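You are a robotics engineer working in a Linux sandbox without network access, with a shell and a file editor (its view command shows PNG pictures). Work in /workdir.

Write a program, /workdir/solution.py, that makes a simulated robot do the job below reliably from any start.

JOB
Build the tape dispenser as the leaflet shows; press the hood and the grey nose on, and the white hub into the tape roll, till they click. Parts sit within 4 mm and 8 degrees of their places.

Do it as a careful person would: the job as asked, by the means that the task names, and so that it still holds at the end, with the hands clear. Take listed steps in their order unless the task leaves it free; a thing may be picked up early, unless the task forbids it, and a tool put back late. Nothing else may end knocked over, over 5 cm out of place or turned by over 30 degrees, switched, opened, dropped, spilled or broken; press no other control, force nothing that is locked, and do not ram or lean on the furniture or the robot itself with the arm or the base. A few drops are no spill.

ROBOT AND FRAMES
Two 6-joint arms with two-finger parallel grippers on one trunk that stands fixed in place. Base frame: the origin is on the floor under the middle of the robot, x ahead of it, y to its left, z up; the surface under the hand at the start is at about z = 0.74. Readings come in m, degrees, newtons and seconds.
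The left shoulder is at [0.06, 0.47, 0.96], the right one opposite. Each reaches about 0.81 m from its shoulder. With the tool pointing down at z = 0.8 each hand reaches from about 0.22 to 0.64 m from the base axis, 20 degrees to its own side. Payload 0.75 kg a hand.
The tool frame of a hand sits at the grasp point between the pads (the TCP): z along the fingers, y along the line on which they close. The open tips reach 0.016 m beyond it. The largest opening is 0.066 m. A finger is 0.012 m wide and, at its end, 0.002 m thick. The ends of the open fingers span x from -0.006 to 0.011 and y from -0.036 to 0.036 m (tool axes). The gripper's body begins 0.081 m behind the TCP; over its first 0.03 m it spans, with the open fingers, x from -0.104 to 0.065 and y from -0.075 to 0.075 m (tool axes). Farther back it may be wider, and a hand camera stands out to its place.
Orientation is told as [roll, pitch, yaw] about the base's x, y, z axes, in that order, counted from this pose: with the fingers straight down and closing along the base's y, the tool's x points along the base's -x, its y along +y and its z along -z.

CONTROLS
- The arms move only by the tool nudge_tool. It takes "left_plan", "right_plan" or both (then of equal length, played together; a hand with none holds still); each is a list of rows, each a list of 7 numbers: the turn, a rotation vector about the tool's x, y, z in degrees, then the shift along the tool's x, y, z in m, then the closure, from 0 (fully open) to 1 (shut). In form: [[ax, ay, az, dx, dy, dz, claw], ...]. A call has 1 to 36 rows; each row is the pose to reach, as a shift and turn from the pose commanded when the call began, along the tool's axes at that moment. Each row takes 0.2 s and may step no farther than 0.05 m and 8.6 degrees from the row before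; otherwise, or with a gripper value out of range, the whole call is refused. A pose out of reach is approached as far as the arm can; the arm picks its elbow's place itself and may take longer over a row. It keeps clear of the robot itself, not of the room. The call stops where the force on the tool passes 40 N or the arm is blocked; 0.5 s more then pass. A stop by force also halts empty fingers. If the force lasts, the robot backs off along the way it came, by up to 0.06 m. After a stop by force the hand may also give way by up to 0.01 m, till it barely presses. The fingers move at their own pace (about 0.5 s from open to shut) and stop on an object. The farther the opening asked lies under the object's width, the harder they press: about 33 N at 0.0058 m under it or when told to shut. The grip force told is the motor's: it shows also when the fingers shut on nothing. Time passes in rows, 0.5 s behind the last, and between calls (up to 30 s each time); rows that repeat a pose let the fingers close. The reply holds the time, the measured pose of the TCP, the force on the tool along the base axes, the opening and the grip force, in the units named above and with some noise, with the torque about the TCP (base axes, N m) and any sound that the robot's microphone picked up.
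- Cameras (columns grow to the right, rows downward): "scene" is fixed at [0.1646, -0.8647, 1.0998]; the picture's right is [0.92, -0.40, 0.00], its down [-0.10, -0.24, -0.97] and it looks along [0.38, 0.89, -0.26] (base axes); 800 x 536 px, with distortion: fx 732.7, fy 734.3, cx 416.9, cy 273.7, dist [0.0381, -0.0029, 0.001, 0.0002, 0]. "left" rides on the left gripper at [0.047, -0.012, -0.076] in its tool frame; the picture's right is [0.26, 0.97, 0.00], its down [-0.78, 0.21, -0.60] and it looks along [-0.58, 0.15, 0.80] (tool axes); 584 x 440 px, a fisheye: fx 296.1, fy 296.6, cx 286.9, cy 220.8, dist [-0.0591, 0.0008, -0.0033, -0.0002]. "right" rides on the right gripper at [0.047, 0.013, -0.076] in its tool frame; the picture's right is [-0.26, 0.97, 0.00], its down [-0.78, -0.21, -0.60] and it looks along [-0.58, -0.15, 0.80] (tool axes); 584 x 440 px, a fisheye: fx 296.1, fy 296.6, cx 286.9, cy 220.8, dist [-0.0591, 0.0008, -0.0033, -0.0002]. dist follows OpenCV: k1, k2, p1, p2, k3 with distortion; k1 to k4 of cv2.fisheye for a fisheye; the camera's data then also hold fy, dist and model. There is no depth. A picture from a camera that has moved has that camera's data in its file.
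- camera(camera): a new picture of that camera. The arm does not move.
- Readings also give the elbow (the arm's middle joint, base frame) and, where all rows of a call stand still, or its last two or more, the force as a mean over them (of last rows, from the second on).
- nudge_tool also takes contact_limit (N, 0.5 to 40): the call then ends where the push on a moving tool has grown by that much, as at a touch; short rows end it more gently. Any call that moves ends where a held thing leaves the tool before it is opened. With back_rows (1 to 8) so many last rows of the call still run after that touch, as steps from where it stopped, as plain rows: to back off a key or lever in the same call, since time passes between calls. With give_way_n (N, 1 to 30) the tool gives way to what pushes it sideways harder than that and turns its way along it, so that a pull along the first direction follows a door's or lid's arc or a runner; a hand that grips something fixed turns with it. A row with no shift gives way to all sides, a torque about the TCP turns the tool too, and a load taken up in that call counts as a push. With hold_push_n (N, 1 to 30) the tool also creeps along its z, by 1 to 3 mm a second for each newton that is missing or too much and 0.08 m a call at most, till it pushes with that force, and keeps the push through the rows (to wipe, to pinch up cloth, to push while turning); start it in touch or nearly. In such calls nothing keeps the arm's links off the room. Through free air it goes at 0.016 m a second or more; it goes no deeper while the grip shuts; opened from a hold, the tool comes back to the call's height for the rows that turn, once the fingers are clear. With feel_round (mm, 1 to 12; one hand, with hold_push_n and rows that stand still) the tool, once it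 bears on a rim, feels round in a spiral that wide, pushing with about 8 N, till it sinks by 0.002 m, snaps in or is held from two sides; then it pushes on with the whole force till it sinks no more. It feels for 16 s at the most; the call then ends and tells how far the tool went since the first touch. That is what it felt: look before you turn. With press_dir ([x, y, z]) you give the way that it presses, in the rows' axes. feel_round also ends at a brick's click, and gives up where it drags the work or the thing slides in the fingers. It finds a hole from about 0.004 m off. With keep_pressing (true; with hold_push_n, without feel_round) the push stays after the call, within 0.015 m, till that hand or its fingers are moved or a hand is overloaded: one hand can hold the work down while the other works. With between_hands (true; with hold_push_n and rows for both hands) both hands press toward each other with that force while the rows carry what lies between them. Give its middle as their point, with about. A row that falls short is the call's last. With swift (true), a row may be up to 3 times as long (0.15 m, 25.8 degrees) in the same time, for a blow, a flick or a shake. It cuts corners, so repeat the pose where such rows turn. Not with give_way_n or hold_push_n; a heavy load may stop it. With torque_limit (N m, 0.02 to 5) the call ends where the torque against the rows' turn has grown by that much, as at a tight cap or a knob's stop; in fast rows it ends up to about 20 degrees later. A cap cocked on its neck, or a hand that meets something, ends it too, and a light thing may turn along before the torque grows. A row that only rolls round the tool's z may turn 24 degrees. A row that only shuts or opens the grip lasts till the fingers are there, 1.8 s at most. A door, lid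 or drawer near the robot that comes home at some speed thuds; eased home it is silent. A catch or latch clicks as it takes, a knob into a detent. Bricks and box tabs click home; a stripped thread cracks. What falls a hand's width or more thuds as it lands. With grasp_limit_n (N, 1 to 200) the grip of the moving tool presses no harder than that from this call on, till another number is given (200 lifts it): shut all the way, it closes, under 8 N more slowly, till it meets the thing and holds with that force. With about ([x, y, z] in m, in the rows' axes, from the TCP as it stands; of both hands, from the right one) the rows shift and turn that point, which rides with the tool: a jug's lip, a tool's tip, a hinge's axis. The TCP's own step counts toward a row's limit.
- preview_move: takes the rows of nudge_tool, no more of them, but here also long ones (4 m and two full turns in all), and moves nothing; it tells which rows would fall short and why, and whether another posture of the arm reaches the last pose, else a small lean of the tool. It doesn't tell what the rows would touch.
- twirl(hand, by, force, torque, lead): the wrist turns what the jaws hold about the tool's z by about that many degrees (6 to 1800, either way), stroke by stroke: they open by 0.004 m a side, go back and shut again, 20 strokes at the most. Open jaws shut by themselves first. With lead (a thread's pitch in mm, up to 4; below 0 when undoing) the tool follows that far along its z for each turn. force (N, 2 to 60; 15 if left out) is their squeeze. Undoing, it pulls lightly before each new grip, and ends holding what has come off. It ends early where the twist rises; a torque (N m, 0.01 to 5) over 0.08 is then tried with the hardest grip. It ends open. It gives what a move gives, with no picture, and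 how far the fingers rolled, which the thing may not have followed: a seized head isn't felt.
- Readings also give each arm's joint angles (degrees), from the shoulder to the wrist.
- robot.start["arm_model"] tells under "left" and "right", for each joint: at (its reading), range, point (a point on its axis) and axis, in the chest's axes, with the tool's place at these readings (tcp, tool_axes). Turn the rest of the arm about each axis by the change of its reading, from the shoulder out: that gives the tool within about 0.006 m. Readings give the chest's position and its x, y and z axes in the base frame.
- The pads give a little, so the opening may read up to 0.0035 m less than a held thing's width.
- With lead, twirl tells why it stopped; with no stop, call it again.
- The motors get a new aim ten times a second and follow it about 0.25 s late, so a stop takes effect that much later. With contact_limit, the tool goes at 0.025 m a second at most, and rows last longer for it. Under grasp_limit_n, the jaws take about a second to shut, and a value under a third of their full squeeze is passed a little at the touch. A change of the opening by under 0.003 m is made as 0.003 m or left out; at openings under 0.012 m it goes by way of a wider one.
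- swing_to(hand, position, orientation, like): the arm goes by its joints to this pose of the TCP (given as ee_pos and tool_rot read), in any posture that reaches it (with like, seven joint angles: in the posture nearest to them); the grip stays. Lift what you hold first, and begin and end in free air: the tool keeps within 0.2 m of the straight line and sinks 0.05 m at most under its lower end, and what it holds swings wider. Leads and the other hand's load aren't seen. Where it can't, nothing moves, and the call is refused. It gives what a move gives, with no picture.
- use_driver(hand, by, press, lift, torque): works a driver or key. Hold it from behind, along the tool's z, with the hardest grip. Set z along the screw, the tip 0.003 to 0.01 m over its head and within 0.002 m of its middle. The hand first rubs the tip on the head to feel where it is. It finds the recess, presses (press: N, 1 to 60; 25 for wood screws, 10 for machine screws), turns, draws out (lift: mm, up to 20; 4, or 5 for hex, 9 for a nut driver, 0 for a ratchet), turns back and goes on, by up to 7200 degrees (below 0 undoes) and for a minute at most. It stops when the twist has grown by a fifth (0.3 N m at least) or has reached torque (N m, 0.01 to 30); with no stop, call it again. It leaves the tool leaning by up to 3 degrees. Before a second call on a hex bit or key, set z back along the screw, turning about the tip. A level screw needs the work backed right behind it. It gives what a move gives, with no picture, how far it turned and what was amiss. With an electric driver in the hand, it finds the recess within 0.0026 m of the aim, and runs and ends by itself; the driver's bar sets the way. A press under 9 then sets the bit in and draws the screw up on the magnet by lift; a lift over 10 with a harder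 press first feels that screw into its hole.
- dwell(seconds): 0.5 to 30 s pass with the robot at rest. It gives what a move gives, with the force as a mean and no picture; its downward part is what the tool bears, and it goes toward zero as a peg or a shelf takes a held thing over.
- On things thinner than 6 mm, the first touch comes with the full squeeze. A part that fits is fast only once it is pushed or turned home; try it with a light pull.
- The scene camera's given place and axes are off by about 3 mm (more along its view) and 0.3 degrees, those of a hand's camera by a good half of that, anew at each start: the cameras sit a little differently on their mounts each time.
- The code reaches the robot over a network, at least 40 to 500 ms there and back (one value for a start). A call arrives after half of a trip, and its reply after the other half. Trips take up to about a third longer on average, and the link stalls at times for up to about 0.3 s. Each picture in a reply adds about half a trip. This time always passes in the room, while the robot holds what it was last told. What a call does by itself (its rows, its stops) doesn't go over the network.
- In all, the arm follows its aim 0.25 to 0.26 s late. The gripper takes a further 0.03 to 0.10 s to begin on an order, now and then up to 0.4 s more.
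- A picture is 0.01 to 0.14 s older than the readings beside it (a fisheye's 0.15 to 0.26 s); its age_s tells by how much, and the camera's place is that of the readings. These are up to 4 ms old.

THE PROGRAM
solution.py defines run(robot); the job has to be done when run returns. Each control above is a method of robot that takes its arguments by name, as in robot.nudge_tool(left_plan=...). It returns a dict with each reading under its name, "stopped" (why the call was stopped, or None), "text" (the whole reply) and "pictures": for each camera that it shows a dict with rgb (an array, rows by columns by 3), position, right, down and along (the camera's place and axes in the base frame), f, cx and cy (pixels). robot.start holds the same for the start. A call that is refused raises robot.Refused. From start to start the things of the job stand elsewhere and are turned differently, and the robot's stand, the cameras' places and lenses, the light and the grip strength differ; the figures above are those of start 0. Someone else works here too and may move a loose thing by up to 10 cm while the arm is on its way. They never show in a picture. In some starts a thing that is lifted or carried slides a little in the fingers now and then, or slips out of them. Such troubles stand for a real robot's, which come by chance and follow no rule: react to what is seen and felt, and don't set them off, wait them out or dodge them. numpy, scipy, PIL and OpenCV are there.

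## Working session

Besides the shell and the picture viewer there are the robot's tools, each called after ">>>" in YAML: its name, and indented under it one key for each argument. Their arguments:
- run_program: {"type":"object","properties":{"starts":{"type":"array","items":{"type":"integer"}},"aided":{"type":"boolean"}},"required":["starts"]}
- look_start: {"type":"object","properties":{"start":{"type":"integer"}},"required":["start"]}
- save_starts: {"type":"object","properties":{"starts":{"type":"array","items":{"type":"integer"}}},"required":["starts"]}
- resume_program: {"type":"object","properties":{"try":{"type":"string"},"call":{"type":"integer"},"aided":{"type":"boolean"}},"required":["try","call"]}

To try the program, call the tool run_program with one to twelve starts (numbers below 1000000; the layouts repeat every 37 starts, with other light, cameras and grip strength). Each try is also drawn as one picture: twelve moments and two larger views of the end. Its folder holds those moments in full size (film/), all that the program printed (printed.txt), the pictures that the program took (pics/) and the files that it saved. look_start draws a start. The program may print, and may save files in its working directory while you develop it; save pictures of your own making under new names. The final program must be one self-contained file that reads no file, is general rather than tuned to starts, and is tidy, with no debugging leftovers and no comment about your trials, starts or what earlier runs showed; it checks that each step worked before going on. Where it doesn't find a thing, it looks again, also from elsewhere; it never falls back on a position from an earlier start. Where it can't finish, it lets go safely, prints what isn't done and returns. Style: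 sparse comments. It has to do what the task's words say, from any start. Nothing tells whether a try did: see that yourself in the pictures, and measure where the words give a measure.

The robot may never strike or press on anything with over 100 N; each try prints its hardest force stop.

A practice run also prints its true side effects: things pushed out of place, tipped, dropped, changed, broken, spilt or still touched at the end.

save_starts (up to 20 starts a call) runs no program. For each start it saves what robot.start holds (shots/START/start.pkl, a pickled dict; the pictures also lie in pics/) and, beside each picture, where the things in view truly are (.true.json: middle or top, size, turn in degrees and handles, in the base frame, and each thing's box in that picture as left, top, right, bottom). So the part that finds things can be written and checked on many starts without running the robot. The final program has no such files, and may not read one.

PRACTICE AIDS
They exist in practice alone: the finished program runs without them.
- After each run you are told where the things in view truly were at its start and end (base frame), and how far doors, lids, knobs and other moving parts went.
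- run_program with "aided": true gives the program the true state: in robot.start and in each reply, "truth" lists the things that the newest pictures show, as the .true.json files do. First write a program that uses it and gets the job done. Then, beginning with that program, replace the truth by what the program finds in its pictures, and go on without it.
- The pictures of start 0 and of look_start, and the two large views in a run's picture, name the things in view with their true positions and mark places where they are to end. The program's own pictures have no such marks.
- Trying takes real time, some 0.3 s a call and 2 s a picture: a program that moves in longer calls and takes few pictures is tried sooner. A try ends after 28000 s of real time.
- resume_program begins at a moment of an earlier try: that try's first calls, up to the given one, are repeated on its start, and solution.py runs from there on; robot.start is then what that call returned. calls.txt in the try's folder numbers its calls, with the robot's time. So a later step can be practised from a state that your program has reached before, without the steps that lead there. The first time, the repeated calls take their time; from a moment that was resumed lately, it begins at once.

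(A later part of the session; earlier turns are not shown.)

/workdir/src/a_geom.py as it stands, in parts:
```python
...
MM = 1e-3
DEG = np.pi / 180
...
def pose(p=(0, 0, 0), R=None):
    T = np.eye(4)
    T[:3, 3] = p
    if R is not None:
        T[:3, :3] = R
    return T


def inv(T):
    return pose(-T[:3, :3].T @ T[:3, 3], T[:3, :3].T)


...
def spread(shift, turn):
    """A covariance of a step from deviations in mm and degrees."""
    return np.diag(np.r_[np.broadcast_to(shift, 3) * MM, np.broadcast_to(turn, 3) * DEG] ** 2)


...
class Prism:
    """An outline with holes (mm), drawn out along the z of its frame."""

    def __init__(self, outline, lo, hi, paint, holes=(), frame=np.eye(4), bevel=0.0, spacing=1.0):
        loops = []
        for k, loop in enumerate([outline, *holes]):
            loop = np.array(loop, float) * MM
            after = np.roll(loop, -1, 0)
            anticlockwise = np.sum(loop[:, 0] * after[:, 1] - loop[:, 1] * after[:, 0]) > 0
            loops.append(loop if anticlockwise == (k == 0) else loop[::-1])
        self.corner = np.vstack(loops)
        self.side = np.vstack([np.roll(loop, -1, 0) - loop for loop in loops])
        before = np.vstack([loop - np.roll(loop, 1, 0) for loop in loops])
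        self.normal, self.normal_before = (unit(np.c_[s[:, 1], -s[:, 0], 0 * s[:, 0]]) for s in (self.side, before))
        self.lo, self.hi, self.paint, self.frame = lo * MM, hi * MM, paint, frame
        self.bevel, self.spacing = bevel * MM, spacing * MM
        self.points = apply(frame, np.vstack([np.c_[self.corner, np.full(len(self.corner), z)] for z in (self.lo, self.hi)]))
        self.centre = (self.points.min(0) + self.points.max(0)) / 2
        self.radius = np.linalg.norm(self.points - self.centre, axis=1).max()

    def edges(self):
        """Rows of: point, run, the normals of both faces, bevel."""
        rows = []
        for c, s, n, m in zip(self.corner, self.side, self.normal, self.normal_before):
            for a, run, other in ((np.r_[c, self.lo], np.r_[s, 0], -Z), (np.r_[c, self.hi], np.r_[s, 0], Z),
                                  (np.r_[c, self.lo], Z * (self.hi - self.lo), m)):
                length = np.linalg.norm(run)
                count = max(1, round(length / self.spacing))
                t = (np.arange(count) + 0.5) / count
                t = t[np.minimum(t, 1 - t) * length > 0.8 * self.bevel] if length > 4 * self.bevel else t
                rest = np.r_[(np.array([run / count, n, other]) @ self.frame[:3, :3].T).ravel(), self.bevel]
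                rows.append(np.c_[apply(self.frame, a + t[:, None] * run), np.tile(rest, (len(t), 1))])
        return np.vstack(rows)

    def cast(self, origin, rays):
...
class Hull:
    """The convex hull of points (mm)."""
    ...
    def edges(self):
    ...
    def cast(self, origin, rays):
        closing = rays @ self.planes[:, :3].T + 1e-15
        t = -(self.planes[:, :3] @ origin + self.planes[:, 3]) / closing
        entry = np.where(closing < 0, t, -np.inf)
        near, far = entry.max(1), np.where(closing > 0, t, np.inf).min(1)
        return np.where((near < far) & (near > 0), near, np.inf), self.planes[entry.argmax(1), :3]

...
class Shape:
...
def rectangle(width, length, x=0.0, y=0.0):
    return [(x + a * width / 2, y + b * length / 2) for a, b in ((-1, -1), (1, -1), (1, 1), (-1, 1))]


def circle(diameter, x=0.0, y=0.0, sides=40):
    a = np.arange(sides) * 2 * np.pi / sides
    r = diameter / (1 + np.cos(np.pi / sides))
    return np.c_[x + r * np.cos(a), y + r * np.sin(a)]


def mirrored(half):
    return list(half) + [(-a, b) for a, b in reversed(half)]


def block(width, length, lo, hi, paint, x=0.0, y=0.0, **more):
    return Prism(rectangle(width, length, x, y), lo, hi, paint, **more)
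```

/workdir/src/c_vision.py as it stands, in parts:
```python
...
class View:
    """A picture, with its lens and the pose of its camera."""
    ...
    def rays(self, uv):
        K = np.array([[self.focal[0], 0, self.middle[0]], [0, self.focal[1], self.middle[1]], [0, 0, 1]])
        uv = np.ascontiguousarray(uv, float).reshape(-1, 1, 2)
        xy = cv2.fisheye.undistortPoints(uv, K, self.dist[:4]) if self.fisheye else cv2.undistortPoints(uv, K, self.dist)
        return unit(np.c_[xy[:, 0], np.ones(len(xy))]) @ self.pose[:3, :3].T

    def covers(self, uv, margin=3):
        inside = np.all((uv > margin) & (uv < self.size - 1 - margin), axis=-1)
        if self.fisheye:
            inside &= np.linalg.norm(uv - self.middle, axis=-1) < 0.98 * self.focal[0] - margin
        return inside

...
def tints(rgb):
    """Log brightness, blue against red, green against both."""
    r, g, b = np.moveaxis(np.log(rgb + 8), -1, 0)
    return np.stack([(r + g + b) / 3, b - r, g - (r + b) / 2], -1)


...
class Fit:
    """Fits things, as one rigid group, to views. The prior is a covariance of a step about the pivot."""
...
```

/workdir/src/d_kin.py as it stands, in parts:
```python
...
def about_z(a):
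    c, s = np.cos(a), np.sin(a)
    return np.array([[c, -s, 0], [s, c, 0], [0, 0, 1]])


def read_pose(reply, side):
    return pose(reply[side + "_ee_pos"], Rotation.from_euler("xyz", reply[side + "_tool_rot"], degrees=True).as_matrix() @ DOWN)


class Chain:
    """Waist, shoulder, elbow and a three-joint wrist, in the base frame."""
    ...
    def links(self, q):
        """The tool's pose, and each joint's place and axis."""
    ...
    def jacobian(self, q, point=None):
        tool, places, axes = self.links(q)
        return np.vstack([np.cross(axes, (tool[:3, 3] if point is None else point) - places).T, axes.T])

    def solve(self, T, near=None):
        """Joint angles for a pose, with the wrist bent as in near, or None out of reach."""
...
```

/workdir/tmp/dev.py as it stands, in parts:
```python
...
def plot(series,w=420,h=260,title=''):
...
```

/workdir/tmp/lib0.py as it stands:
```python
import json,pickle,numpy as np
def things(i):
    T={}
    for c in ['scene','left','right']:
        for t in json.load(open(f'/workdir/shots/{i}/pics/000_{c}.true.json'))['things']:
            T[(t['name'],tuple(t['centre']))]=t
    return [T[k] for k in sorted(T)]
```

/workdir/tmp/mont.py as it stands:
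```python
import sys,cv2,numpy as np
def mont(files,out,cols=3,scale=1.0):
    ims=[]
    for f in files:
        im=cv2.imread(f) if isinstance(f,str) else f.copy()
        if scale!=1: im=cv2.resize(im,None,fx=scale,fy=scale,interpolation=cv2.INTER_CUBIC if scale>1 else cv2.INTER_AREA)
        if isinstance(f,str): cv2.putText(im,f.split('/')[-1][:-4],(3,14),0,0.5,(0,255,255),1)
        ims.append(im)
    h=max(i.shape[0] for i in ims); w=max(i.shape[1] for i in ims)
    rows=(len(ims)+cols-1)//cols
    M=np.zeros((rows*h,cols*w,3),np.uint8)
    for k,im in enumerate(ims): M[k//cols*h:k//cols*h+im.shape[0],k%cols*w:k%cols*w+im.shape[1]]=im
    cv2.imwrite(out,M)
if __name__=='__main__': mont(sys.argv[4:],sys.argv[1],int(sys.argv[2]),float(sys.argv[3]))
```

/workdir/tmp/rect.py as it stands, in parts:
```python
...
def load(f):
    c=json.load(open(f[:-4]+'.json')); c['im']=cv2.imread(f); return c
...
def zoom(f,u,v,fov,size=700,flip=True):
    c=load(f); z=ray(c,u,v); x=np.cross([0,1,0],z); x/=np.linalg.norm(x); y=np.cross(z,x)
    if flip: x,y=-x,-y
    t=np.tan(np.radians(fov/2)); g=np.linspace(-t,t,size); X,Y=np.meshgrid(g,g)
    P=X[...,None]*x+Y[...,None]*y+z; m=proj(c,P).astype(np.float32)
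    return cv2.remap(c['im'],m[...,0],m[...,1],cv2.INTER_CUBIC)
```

View /workdir/tmp/a.png

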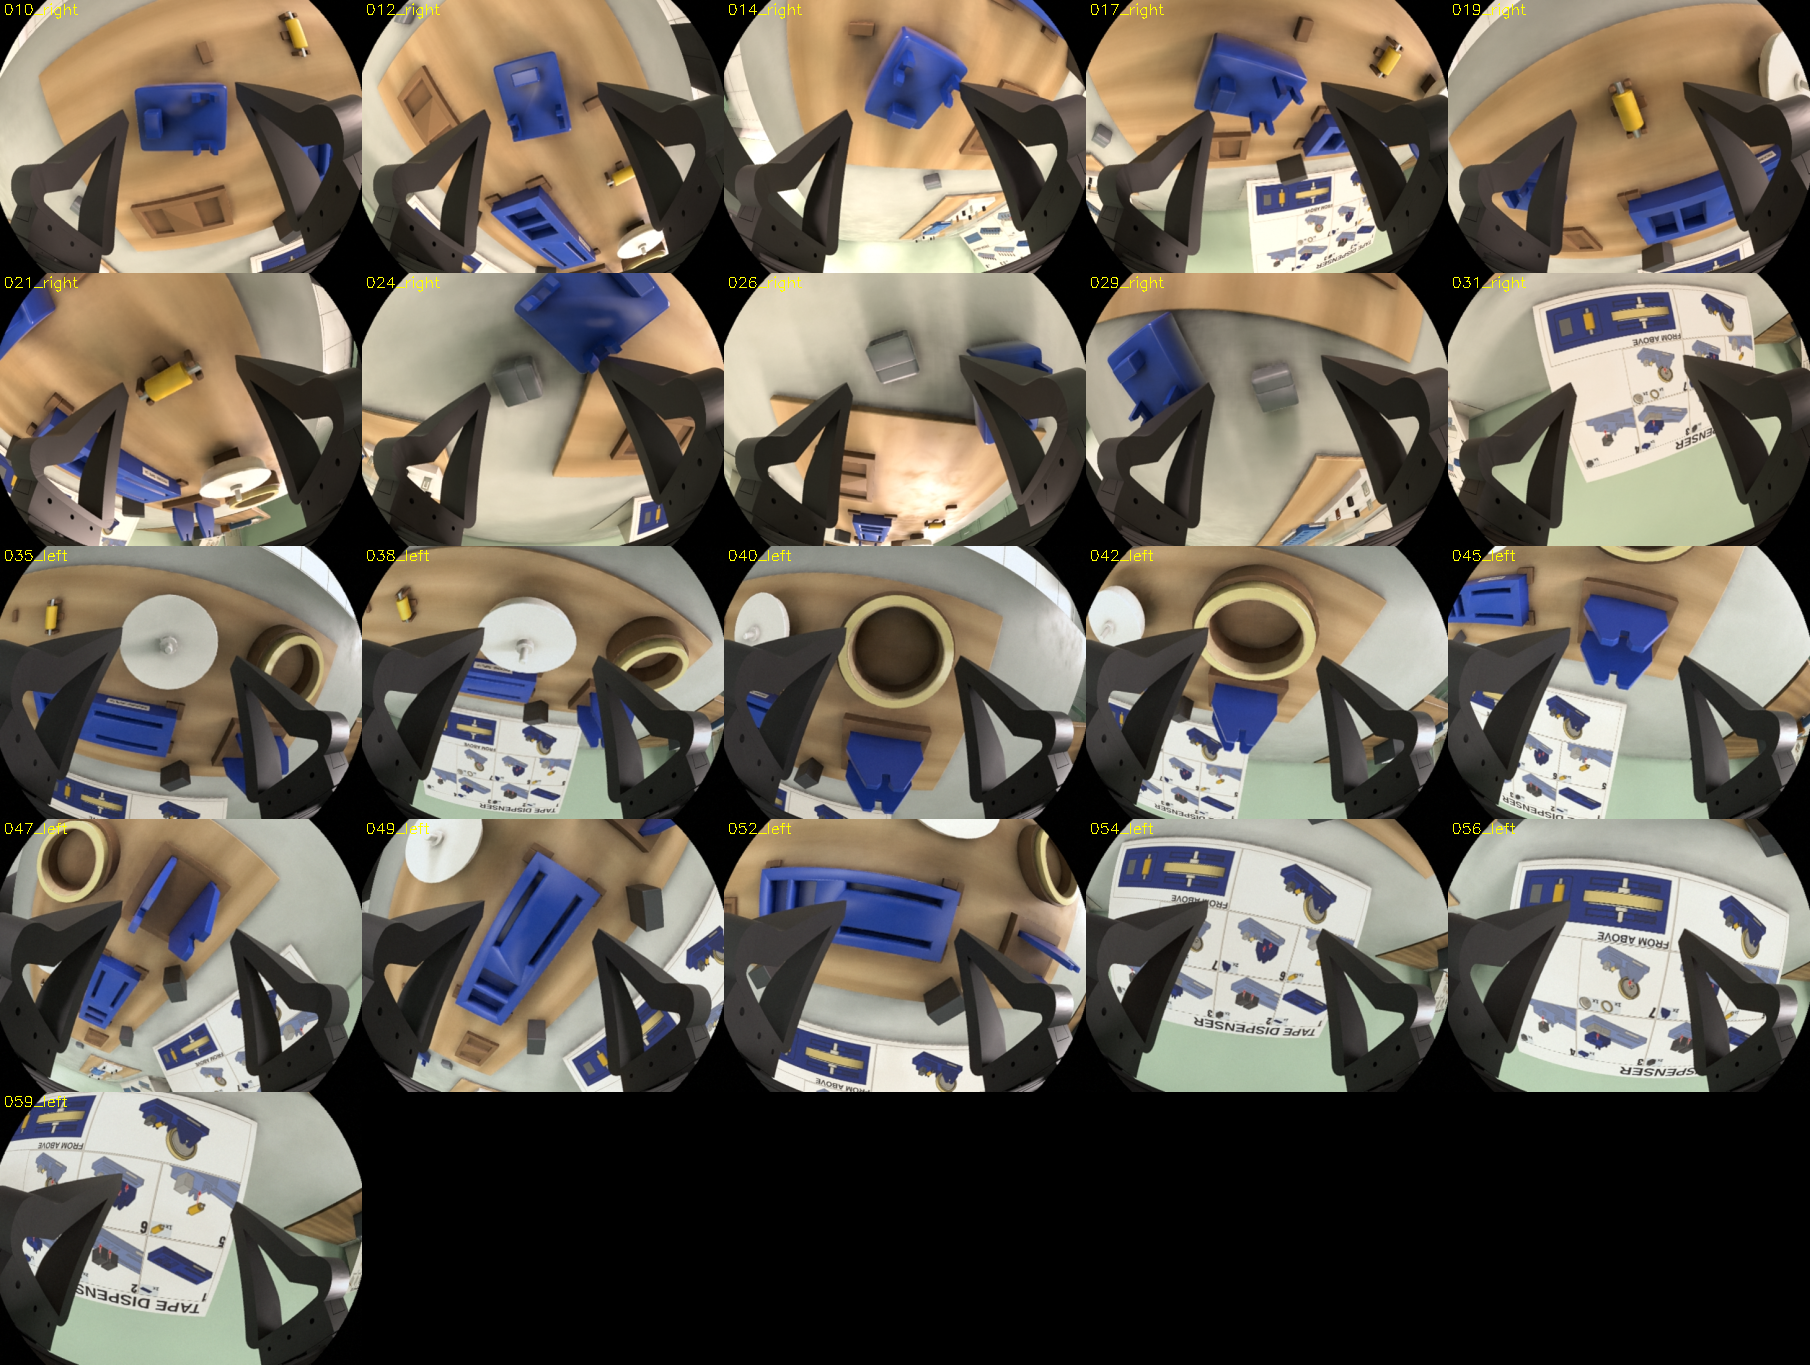

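```bash
cd /workdir/tmp && python3 - <<'E'
from rect import *
from mont import mont
p='../runs/004_start4/pics/'
mont([zoom(p+'056_left.png',300,190,75,900),zoom(p+'056_left.png',300,230,28,900),zoom(p+'026_right.png',272,135,30,900,False),zoom(p+'029_right.png',303,187,30,900,False)],'a.png',2)
E
```

```text
(no output)
```

View /workdir/tmp/a.png

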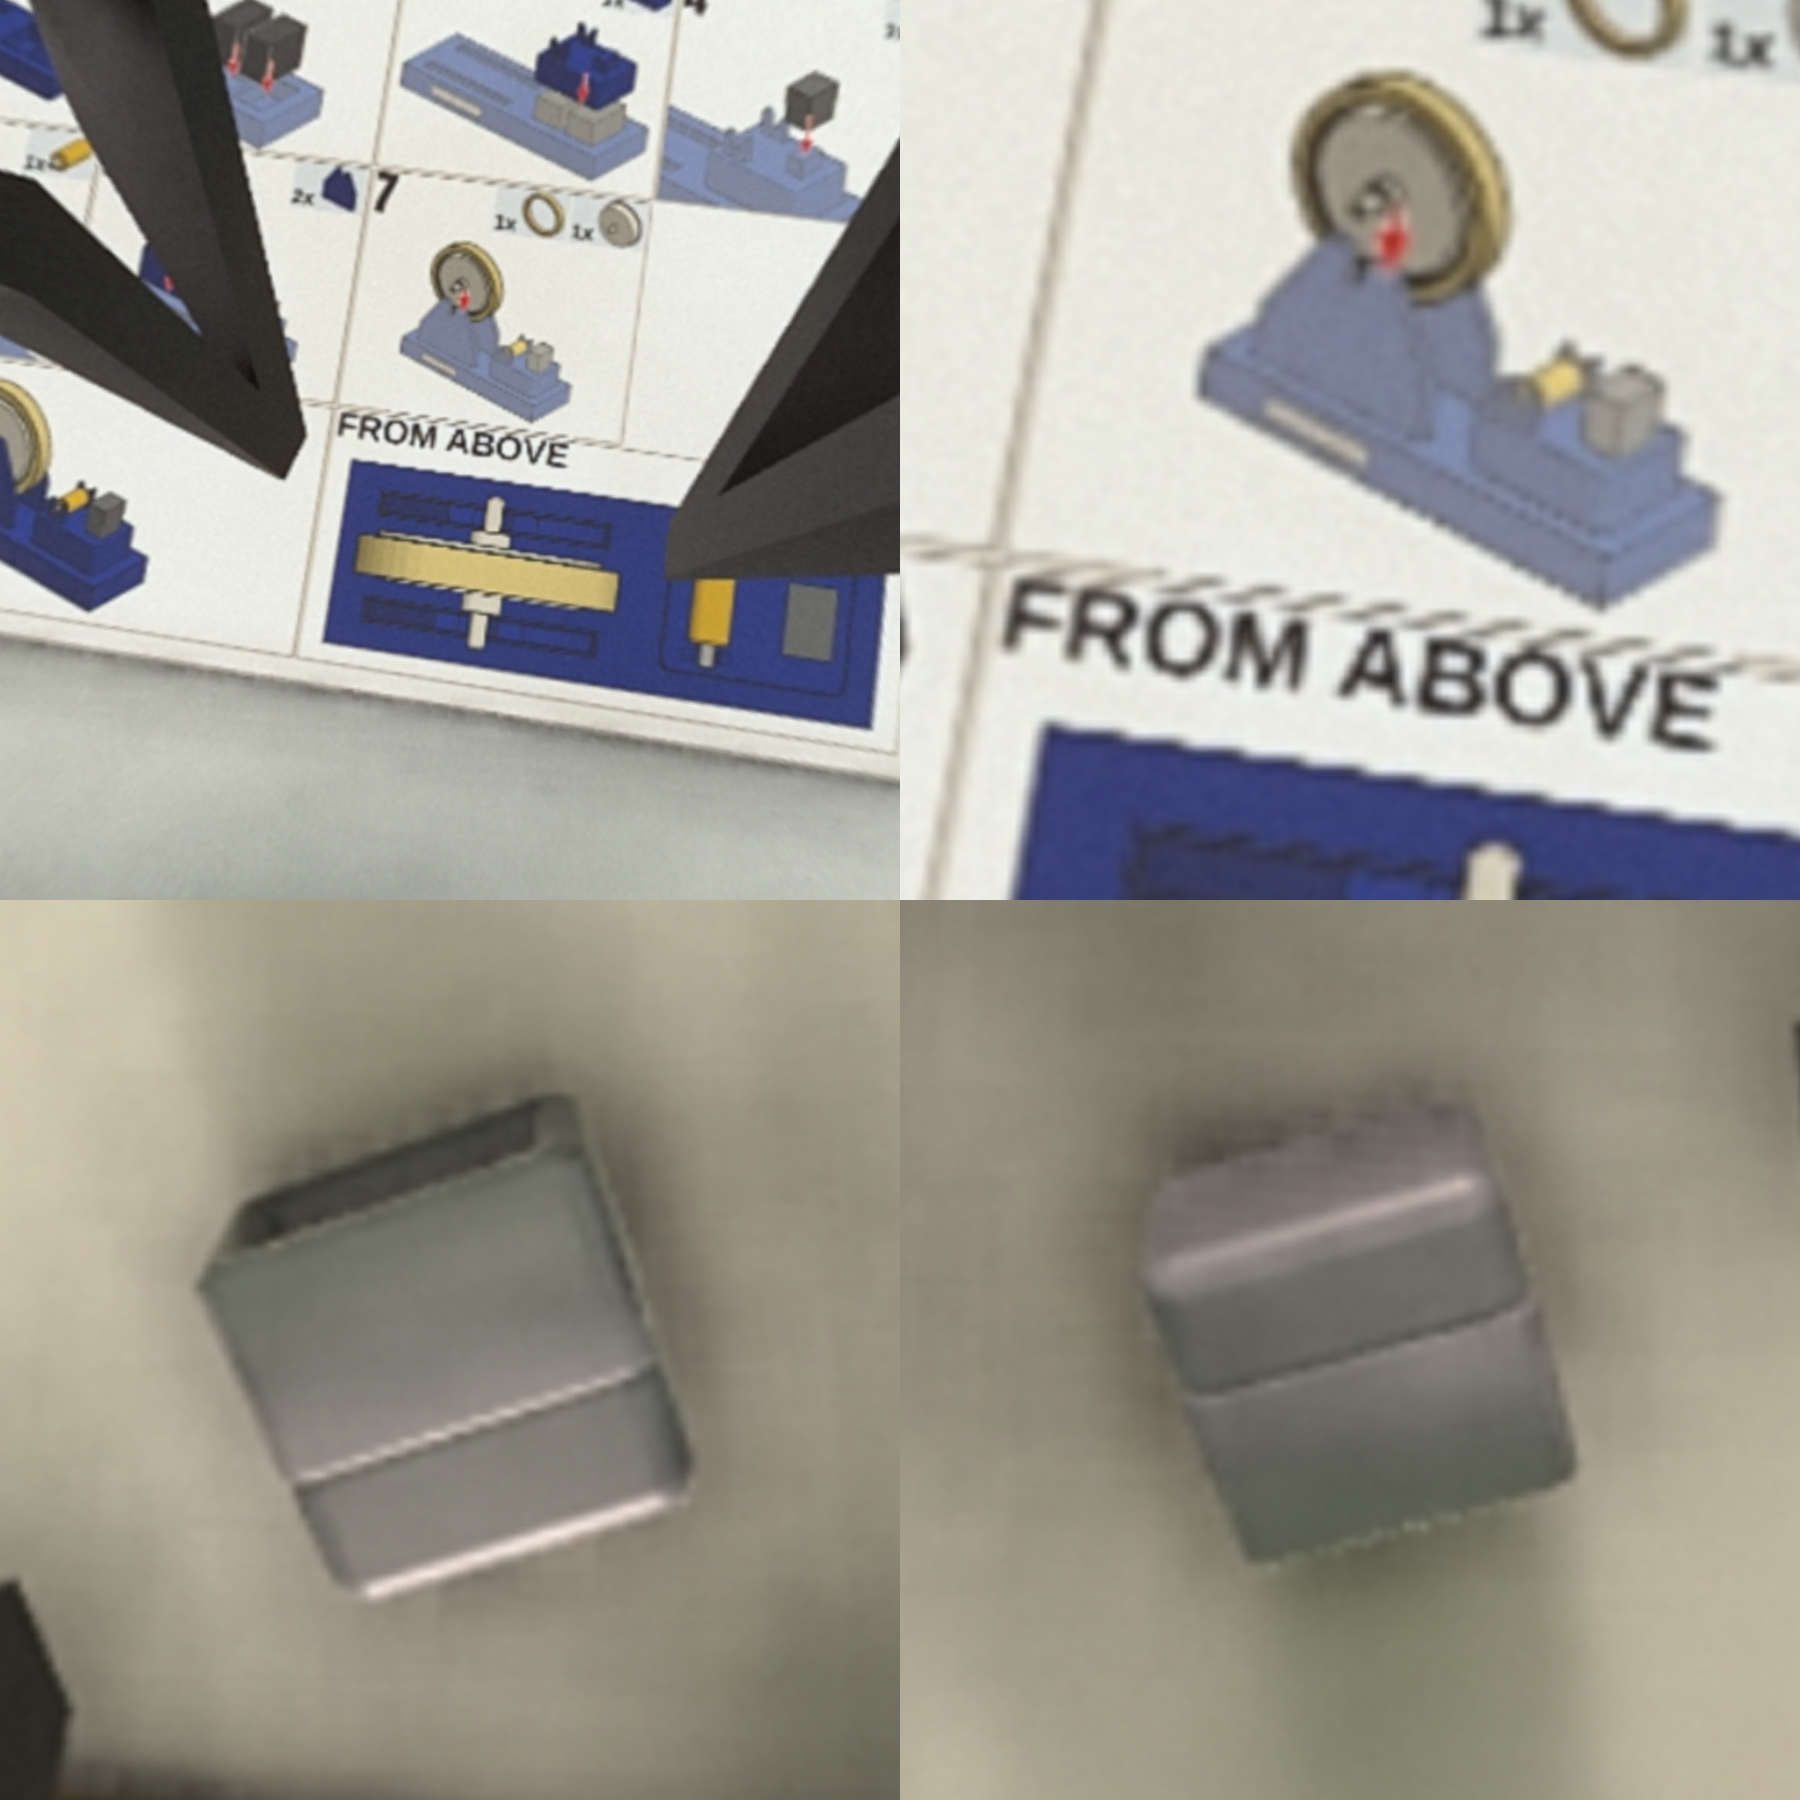

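```bash
cd /workdir && python3 - <<'E'
import re
s=open('src/a_geom.py').read()
s=s.replace('''    """An outline with holes (mm), drawn out along the z of its frame."""
''','''    """An outline with holes (mm), drawn out along the z of its frame. Bevels: lower, upper and upright edges."""
''')
s=s.replace("self.bevel, self.spacing = bevel * MM, spacing * MM","self.bevel, self.spacing = np.broadcast_to(bevel, 3) * MM, spacing * MM")
s=s.replace('''            for a, run, other in ((np.r_[c, self.lo], np.r_[s, 0], -Z), (np.r_[c, self.hi], np.r_[s, 0], Z),
                                  (np.r_[c, self.lo], Z * (self.hi - self.lo), m)):
''','''            lines = (np.r_[c, self.lo], np.r_[s, 0], -Z), (np.r_[c, self.hi], np.r_[s, 0], Z), (np.r_[c, self.lo], Z * (self.hi - self.lo), m)
            for (a, run, other), bevel in zip(lines, self.bevel):
''')
s=s.replace("t = t[np.minimum(t, 1 - t) * length > 0.8 * self.bevel] if length > 4 * self.bevel else t","t = t[np.minimum(t, 1 - t) * length > 0.8 * self.bevel.max()] if length > 4 * self.bevel.max() else t")
s=s.replace(".ravel(), self.bevel]",".ravel(), bevel]")
open('src/a_geom.py','w').write(s)
E
cat > src/b_models.py <<'E'
# ---------------------------------------------------------------- the things, in mm
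# The work frame has its origin on the board under the middle of the dispenser's base.

ANY, HIDDEN, BLUE, WOOD, BROWN, TABLE, WHITE, TAPE, YELLOW, IRON, GREY, CAP, BLACK = range(13)
TINTS = np.tile([[-9, -9, -9], [9, 9, 9], [0.3, 0.15, 0.1]], (13, 1, 1)).astype(float)
TINTS[BLUE, 0, 1] = 0.25
for k in (WOOD, BROWN, TAPE, YELLOW):
    TINTS[k, 1, 1] = -0.1
for k in (TABLE, WHITE, IRON, GREY, CAP, BLACK):
    TINTS[k, 0, 1], TINTS[k, 1, 1] = -0.35, 0.25
HERE = np.eye(4)
SIDEWAYS = pose(R=np.array([Y, Z, X]).T)
SIGNS = (1, -1)


def at(x, y, z, R=None):
    return pose(np.array([x, y, z]) * MM, R)


def box(xs, ys, zs, paint=HIDDEN):
    return Hull(list(itertools.product(xs, ys, zs)), paint)


TABLE_TOP = Shape(box((-900, 900), (-1500, 1500), (-60, -9), TABLE))
BOARD = Shape(block(280, 640, -9, 0, WOOD, -40, spacing=2))
HOLDERS = Shape(
    *[block(7.6, 13.9, 0, 5.8, BROWN, a * 38, b * 90.25) for a in SIGNS for b in SIGNS],
    *[block(21.5, 7.6, 0, 5.8, BROWN, a * 31.05, b * 101) for a in SIGNS for b in SIGNS],
    block(57.8, 104.6, 0, 6.7, BROWN, 30, -220, holes=[rectangle(42.7, 26.6, 30, y) for y in (-190, -250)]),
    block(57.8, 104.6, 0, 2, BROWN, 30, -220),
    block(84.8, 99.8, 0, 14, BROWN, 10, 220),
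    block(16.5, 8.5, 0, 6.8, BROWN, -120, -150),
    Prism(circle(103.8, -115, 210), 0, 26.7, BROWN, holes=[circle(80, -115, 210)]),
    block(29, 29, 0, 21, BROWN, -115, 70),
    block(7.7, 25.6, 0, 3.7, BROWN, -120, -65),
    *[block(3.6, 4, 0, 13.7, BROWN, -120 + a * 17.5, -65 + b * 5.25) for a in SIGNS for b in SIGNS])
BASE = Shape(block(66, 192, 0, 6, BLUE),
             block(66, 192, 6, 22, BLUE, holes=[rectangle(7, 81.3, x, 42) for x in (-19, 19)]
                   + [rectangle(41.7, 25.6, 0, y) for y in (-38, -70)]))
WEIGHT = Shape(block(40, 24, -18, 18, IRON, bevel=1))
FORK = [(16 + y, z) for y, z in mirrored([(8, 26), (8, 42), (5.1, 42), (3.1, 37.4), (3.1, 32)])]
HOOD = Shape(block(48, 64, 0, 22, BLUE, holes=[rectangle(42, 58)], bevel=(0, 0, 2)), block(48, 64, 22, 26, BLUE, bevel=(0, 2, 2)),
             block(18, 10, 26, 37.8, BLUE, 0, -18, bevel=(0, 1, 1)),
             *[Prism(FORK, x - 2, x + 2, BLUE, frame=SIDEWAYS) for x in (-17, 17)])
NOSE = Shape(block(25, 17, -12.5, 3.5, GREY, holes=[rectangle(19, 11)], bevel=(0, 1, 1)), block(25, 17, 3.5, 12.5, CAP, bevel=(1, 1.5, 1.5)))
ROLLER = Shape(Prism(circle(14, sides=20), -13, 13, YELLOW, frame=SIDEWAYS, bevel=(0.7, 0.7, 0)),
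               Prism(circle(4.5, sides=16), -21, 21, GREY, frame=SIDEWAYS))
PLATE = Shape(Prism(mirrored([(40, -41), (40, -1), (16, 41), (7, 41), (3.75, 36), (3.75, 25)]), -3, 3, BLUE, frame=SIDEWAYS))
HUB = Shape(Prism(circle(81), 7, 9.6, WHITE), Prism(circle(76), -2, 7, WHITE), Prism(circle(72), -7, -2, WHITE),
            Prism(circle(13.7, sides=20), -14.5, 14.5, WHITE), Prism(circle(5.8, sides=16), -27, 27, WHITE))
ROLL = Shape(Prism(circle(94), -7, 7, TAPE, holes=[circle(76.2)]))
WHEEL = Shape(*HUB.solids, *ROLL.solids)


def finger(sign):
    tip = [(x, sign * y, z) for z, xs, ys in ((16.2, (-0.8, 9.2), (0, 1.3)), (-34, (-18.8, 18.8), (4.9, 24.7))) for x in xs for y in ys]
    profile = (-21, -33), (21, -33), (28, -39), (32, -46), (32, -53), (28, -60), (-27, -50), (-27, -58), (-21, -80), (21, -80)
    knuckle = [(x, sign * y, z) for x, z in profile for y in (4.1 - (z + 34) * 0.04, 28)]
    return Shape(Hull(tip, BLACK, with_edges=True), Hull(knuckle, HIDDEN))


FINGERS = [finger(sign) for sign in SIGNS]


def fingers(gap, tool=HERE):
    return [(shape, tool @ pose(Y * sign * gap / 2)) for shape, sign in zip(FINGERS, SIGNS)]


E
cd tmp && cat > t.py <<'E'
from dev import *
from lib0 import things
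# localise start pictures of all saved starts using truth, save poses
def truth_things(i):
    T=things(i); b=[t for t in T if t['name']=='dispenser base'][0]
    W=pose(np.r_[b['centre'][:2],0.749]); th=[(BOARD,HERE),(HOLDERS,HERE),(BASE,HERE),(PLATE,at(-14,220,43)),(PLATE,at(34,220,43)),(HUB,at(-115,70,29)),(ROLL,at(-115,210,30)),(ROLLER,at(-120,-65.5,11))]
    return W,th,T
out={}
for i in range(40):
    W,th,T=truth_things(i); s=pickle.load(open(f'../shots/{i}/start.pkl','rb')); line=f'{i}'
    for c in('scene','left','right'):
        v=View(s['pictures'][c]); v.pose=inv(W)@v.told
        if c!='scene':
            m=inv(read_pose(s,c))@v.told; v.hiding=fingers(0.066,inv(m))
        F=Fit([v],th,[(TABLE_TOP,HERE)],spread(3,0.3) if c=='scene' else spread(8,3),v.pose[:3,3],rounds=4)
        v.pose=inv(F.move)@v.pose; out[i,c]=(v.pose,F.quality); line+=f' {c} {F.quality:.2f}/{F.count}'
    print(line)
pickle.dump(out,open('startposes.pkl','wb'))
E
time python3 t.py | paste - -
```

```text
0 scene 0.62/1182 left 0.73/679 right 0.78/782	1 scene 0.69/1020 left 0.73/684 right 0.74/798
2 scene 0.64/917 left 0.66/790 right 0.64/678	3 scene 0.70/1216 left 0.73/546 right 0.70/631
4 scene 0.70/926 left 0.69/915 right 0.68/857	5 scene 0.73/1250 left 0.73/766 right 0.72/563
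6 scene 0.76/1117 left 0.75/669 right 0.74/828	7 scene 0.77/1322 left 0.65/906 right 0.76/718
8 scene 0.66/1269 left 0.70/771 right 0.76/808	9 scene 0.69/1090 left 0.77/821 right 0.82/701
10 scene 0.72/1487 left 0.62/983 right 0.72/800	11 scene 0.75/1203 left 0.73/766 right 0.77/869
12 scene 0.76/1112 left 0.77/786 right 0.73/841	13 scene 0.76/901 left 0.71/582 right 0.70/884
14 scene 0.76/1375 left 0.62/812 right 0.69/684	15 scene 0.68/1141 left 0.78/869 right 0.70/705
16 scene 0.71/857 left 0.77/819 right 0.78/683	17 scene 0.70/1206 left 0.73/580 right 0.73/909
18 scene 0.71/1182 left 0.80/829 right 0.83/576	19 scene 0.82/1296 left 0.63/946 right 0.76/734
20 scene 0.72/1239 left 0.77/771 right 0.79/706	21 scene 0.71/1207 left 0.77/742 right 0.78/822
22 scene 0.73/1090 left 0.69/870 right 0.78/763	23 scene 0.75/1068 left 0.75/836 right 0.83/867
24 scene 0.72/1413 left 0.82/782 right 0.77/828	25 scene 0.75/1012 left 0.62/936 right 0.76/693
26 scene 0.66/1070 left 0.84/718 right 0.70/646	27 scene 0.78/985 left 0.77/901 right 0.70/725
28 scene 0.77/1289 left 0.73/838 right 0.74/756	29 scene 0.68/1070 left 0.76/762 right 0.78/621
30 scene 0.73/1505 left 0.67/897 right 0.77/889	31 scene 0.58/1190 left 0.75/727 right 0.68/704
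32 scene 0.77/1136 left 0.62/574 right 0.76/829	33 scene 0.71/1078 left 0.70/806 right 0.75/785
34 scene 0.69/1087 left 0.79/760 right 0.73/914	35 scene 0.69/1202 left 0.74/707 right 0.75/868
36 scene 0.66/1148 left 0.78/661 right 0.73/637	37 scene 0.70/1145 left 0.72/839 right 0.72/690
38 scene 0.68/923 left 0.15/720 right 0.78/795	39 scene 0.75/1288 left 0.76/559 right 0.68/733
real	0m15.608s
user	0m15.312s
sys	0m0.154s
```

```bash
cd /workdir/tmp && cat > t2.py <<'E'
exec(open('t.py').read().split('out={}')[0])
P=pickle.load(open('startposes.pkl','rb'))
names='ANY HIDDEN BLUE WOOD BROWN TABLE WHITE TAPE YELLOW IRON GREY CAP BLACK'.split()
stats={k:[] for k in range(13)}; woods=[]
small={'iron weight':Shape(block(18,18,-9,9,IRON)),'grey tape nose':Shape(block(13,13,-6,6,GREY))}
big={'iron weight':Shape(block(55,55,-22,22,HIDDEN)),'grey tape nose':Shape(block(40,40,-15,15,HIDDEN)),'weight hood':Shape(block(85,85,-25,25,HIDDEN))}
tab=Shape(box((-215,135),(-370,330),(-60,-9),TABLE))
for i in range(40):
    W,th,T=truth_things(i); s=pickle.load(open(f'../shots/{i}/start.pkl','rb'))
    for c in('scene','left','right'):
        v=View(s['pictures'][c]); v.pose,q=P[i,c]
        if q<0.5: continue
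        hid=[] if c=='scene' else fingers(0.066,v.pose@inv(inv(read_pose(s,c))@v.told))
        gx,gy=np.meshgrid(np.arange(0,v.size[0],2),np.arange(0,v.size[1],2)); uv=np.c_[gx.ravel(),gy.ravel()].astype(float); ok=v.covers(uv,10)
        r=v.rays(uv[ok]); L=np.zeros(len(uv),int); L2=L.copy()
        L[ok]=cast(v.pose[:3,3],r,th+[(tab,HERE)]+hid+[(big[t['name']],inv(W)@pose(t['centre'])) for t in T if t['name'] in big])[2]
        L2[ok]=cast(v.pose[:3,3],r,th+[(tab,HERE)]+hid+[(small[t['name']],inv(W)@pose(t['centre'])) for t in T if t['name'] in small])[2]
        L=np.where((L2==IRON)|((L2==GREY)&(L==HIDDEN)),L2,L).reshape(gx.shape).astype(np.uint8)
        good=cv2.erode(L,np.ones((3,3)))==cv2.dilate(L,np.ones((3,3))); t=tints(v.rgb[::2,::2])
        w=np.median(t[good&(L==WOOD)],0); woods.append(w)
        for k in stats:
            a=t[good&(L==k)]
            if len(a)>3: stats[k].append(a[np.random.randint(len(a),size=100)]-w)
print('wood abs',np.percentile(woods,[2,50,98],axis=0).T.ravel())
for k in range(2,13):
    if stats[k]: print(names[k].ljust(7),len(stats[k]),*np.percentile(np.vstack(stats[k]),[2,10,50,90,98],axis=0).T)
E
time python3 t2.py
```

```text
wood abs [ 4.76  5.01  5.32 -0.66 -0.5  -0.35  0.04  0.06  0.09]
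BLUE    119 [-1.49 -1.18 -0.65 -0.33 -0.17] [0.58 0.97 1.34 1.59 1.92] [-0.35 -0.32 -0.25 -0.21 -0.14]
WOOD    119 [-0.52 -0.2  -0.    0.1   0.16] [-0.07 -0.04  0.    0.04  0.07] [-0.03 -0.02 -0.    0.01  0.02]
BROWN   119 [-1.38 -1.11 -0.53 -0.34 -0.26] [-0.35 -0.24 -0.08  0.02  0.07] [-0.08 -0.06 -0.03 -0.    0.03]
TABLE   119 [-0.5   0.06  0.19  0.29  0.35] [0.37 0.39 0.42 0.44 0.46] [-0.05 -0.04 -0.03 -0.02 -0.01]
WHITE   114 [-0.32  0.17  0.45  0.53  0.59] [0.13 0.35 0.42 0.46 0.5 ] [-0.07 -0.05 -0.04 -0.02 -0.  ]
TAPE    117 [-0.7  -0.56  0.18  0.38  0.49] [-0.2  -0.12  0.06  0.2   0.38] [-0.02  0.01  0.06  0.1   0.13]
YELLOW  106 [-0.87 -0.49 -0.02  0.13  0.25] [-1.04 -0.9  -0.63 -0.41 -0.27] [0.2  0.25 0.32 0.41 0.45]
IRON    89 [-1.21 -1.12 -0.89 -0.49 -0.36] [0.08 0.16 0.38 0.47 0.5 ] [-0.11 -0.08 -0.05 -0.02 -0.  ]
GREY    85 [-1.38 -0.82 -0.17 -0.    0.07] [0.27 0.42 0.49 0.52 0.54] [-0.08 -0.06 -0.05 -0.02 -0.  ]
BLACK   79 [-2.07 -1.65 -1.23 -0.76  0.1 ] [0.07 0.27 0.37 0.43 0.48] [-0.09 -0.06 -0.02  0.02  0.05]
real	0m11.371s
user	0m10.964s
sys	0m0.355s
```

```bash
cd /workdir/tmp && cat > t3.py <<'E'
from dev import *
rows=[]
for f in sorted(glob.glob('../runs/00[5678]*/log.pkl')):
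    D=pickle.load(open(f,'rb')); st=D['start']; C={s:Chain(st['arm_model'][s],st['chest position']) for s in('left','right')}; last={}
    for e in D['log']:
        if e['kind']!='move' or 'q' not in e: continue
        s=e['side']; r=e['r']; c=C[s]
        if r.get('stopped'): last.pop(s,None); continue
        qm=c.solve(read_pose(r,s),e['q'])
        if qm is None: continue
        if s in last:
            T,P,A=c.links(qm); rad=about_z(qm[0])[:,0]
            rows.append(dict(f=f,s=s,e=(e['q']-qm)/DEG,d=(qm-last[s])/DEG,q=qm/DEG,re=(P[2]-P[0])@rad,rw=(P[3]-P[0])@rad,arm=np.array([np.cross(T[:3,3]-P[j],-Z)@A[j] for j in range(6)]),cam=np.array([np.cross(T[:3,0],-Z)@A[j] for j in range(6)]),tag=e.get('tag'),ja=r[s+'_joint angles']))
        last[s]=qm
print(len(rows), rows[5]['q'],rows[5]['ja'], C['left'].low/DEG,C['left'].high/DEG)
ims=[]
for j in range(6):
    S=[]
    for key in sorted(set((r['f'].split('start')[1][:2],r['s']) for r in rows))[:6]:
        R=[r for r in rows if (r['f'].split('start')[1][:2],r['s'])==key and abs(r['d'][j])>1 and abs(r['e'][j])<5]
        if R: S.append((np.array([r['rw'] if j<2 else r['arm'][j] if j<5 else r['cam'][j] for r in R]),np.array([r['e'][j] for r in R])))
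    ims.append(plot(S,560,400,f'j{j}'))
    for sg in(1,-1):
        R=[r for r in rows if r['d'][j]*sg>1 and abs(r['e'][j])<5]; y=np.array([r['e'][j] for r in R])
        A=np.array([[1,r['arm'][j]]+([r['re'],r['rw']] if j==1 else [r['rw']-r['re']] if j==2 else [r['cam'][j]] if j>2 else [r['rw']]) for r in R]); w=np.ones(len(y))
        for it in range(8):
            x=np.linalg.lstsq(A*w[:,None],y*w,rcond=None)[0]; res=y-A@x; w=1/np.sqrt(1+(res/0.15)**2)
        print(j,sg,len(y),x,'mad %.2f sd %.2f'%(1.48*np.median(abs(res)),res.std()))
mont(ims,'a.png',3)
E
python3 t3.py
```

```text
1652 [-43.99  22.63  84.82   2.26  71.56  -3.31] [44.0, 22.7, 0.0, 84.7, -2.3, 71.7, 3.3] [-175. -104.    2. -175. -105. -175.] [175.  70. 178. 175. 126. 175.]
0 1 175 [ 0.27  0.   -0.27] mad 0.11 sd 0.85
0 -1 168 [-0.35  0.    0.36] mad 0.13 sd 0.92
1 1 201 [ 0.19 -1.39 -2.09  1.45] mad 0.23 sd 1.14
1 -1 163 [-1.25 -0.33 -3.76 -0.79] mad 0.25 sd 1.93
2 1 201 [ 0.69 -0.74 -1.33] mad 0.31 sd 1.14
2 -1 197 [-0.13  1.08 -3.85] mad 0.38 sd 1.02
3 1 249 [ 0.22 -2.46 -0.  ] mad 0.19 sd 0.83
3 -1 214 [-0.2  -2.68  0.03] mad 0.16 sd 0.83
4 1 244 [ 0.36 -1.    0.07] mad 0.26 sd 0.77
4 -1 246 [-0.22 -1.26  0.09] mad 0.22 sd 1.19
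5 1 234 [0.28 0.   0.13] mad 0.22 sd 0.44
5 -1 245 [-0.28  0.    0.16] mad 0.23 sd 0.52
```

View /workdir/tmp/a.png

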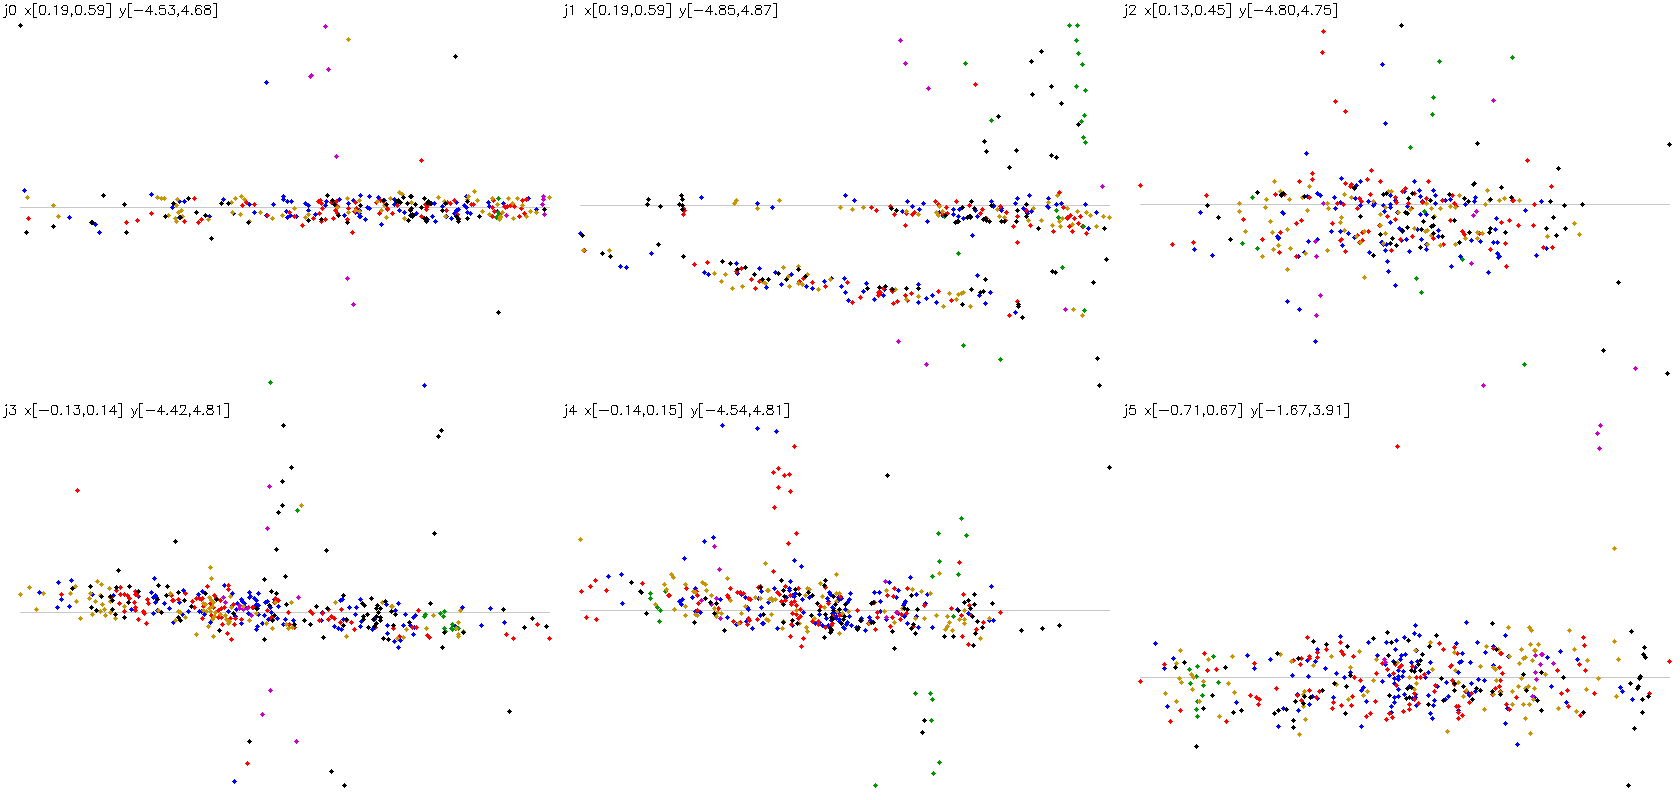

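```bash
cd /workdir/tmp && cat > t3.py <<'E'
from dev import *
D=pickle.load(open('../runs/007_start4/log.pkl','rb')); st=D['start']; c=Chain(st['arm_model']['right'],st['chest position'])
L=[e for e in D['log'] if e.get('tag')]
qm=np.array([c.solve(read_pose(e['r'],'right'),e['q']) for e in L])/DEG; qc=np.array([e['q'] for e in L])/DEG
F=np.array([np.r_[e['r']['right_contact_force'],e['r']['right_ft_torque']] for e in L]); tau=np.array([c.jacobian(q*DEG).T@f for q,f in zip(qm,F)])
n=np.arange(len(L)); ims=[plot([(n,qc[:,j]-qc[0,j]),(n,qm[:,j]-qc[0,j])],560,300,f'j{j}') for j in range(6)]
ims+=[plot([(n,tau[:,j])],560,300,f'tau{j}') for j in range(3)]
mont(ims,'a.png',3); print(L[3]['r']['text']); print({k:v for k,v in L[3]['r'].items() if k!='text'})
E
python3 t3.py
```

```text
time: 13.5
left_ee_pos: [0.2501, 0.5, 0.9958]
left_tool_rot: [-0.1, 1.0, -0.1]
left_contact_force: [6.5, 1.0, -0.6]
left_mean force: [6.69, 0.55, -0.15]
left_ft_torque: [0.0, -0.19, 0.07]
left_finger_gap: 0.0659
left_finger_force: 0.1
left_joint angles: [-8.8, -30.1, 0.0, 130.4, -0.1, 80.7, -9.0]
left_elbow: [-0.0379, 0.4547, 1.2491]
right_ee_pos: [0.4984, -0.1029, 0.9211]
right_tool_rot: [-1.0, -24.2, 0.4]
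right_contact_force: [-6.2, -8.4, 0.2]
right_mean force: [-7.89, -8.68, 0.36]
right_ft_torque: [-0.03, -0.06, 0.01]
right_finger_gap: 0.0659
right_finger_force: 0.1
right_joint angles: [46.0, 35.1, 0.0, 67.9, -20.2, 61.7, 53.0]
right_elbow: [0.2139, -0.311, 1.171]
right joints allow a turn about the tool's z of: [120.0, -220.0]
chest position: [-0.0, 0.0001, 0.9599]
chest axes: [[1.0, 0.0, 0.0], [0.0, 1.0, 0.0], [0.0, 0.0, 1.0]]
{'stopped': None, 'time': 13.5, 'left_ee_pos': [0.2501, 0.5, 0.9958], 'left_tool_rot': [-0.1, 1.0, -0.1], 'left_contact_force': [6.5, 1.0, -0.6], 'left_mean force': [6.69, 0.55, -0.15], 'left_ft_torque': [0.0, -0.19, 0.07], 'left_finger_gap': 0.0659, 'left_finger_force': 0.1, 'left_joint angles': [-8.8, -30.1, 0.0, 130.4, -0.1, 80.7, -9.0], 'left_elbow': [-0.0379, 0.4547, 1.2491], 'right_ee_pos': [0.4984, -0.1029, 0.9211], 'right_tool_rot': [-1.0, -24.2, 0.4], 'right_contact_force': [-6.2, -8.4, 0.2], 'right_mean force': [-7.89, -8.68, 0.36], 'right_ft_torque': [-0.03, -0.06, 0.01], 'right_finger_gap': 0.0659, 'right_finger_force': 0.1, 'right_joint angles': [46.0, 35.1, 0.0, 67.9, -20.2, 61.7, 53.0], 'right_elbow': [0.2139, -0.311, 1.171], "right joints allow a turn about the tool's z of": [120.0, -220.0], 'chest position': [-0.0, 0.0001, 0.9599], 'chest axes': [[1.0, 0.0, 0.0], [0.0, 1.0, 0.0], [0.0, 0.0, 1.0]]}
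```

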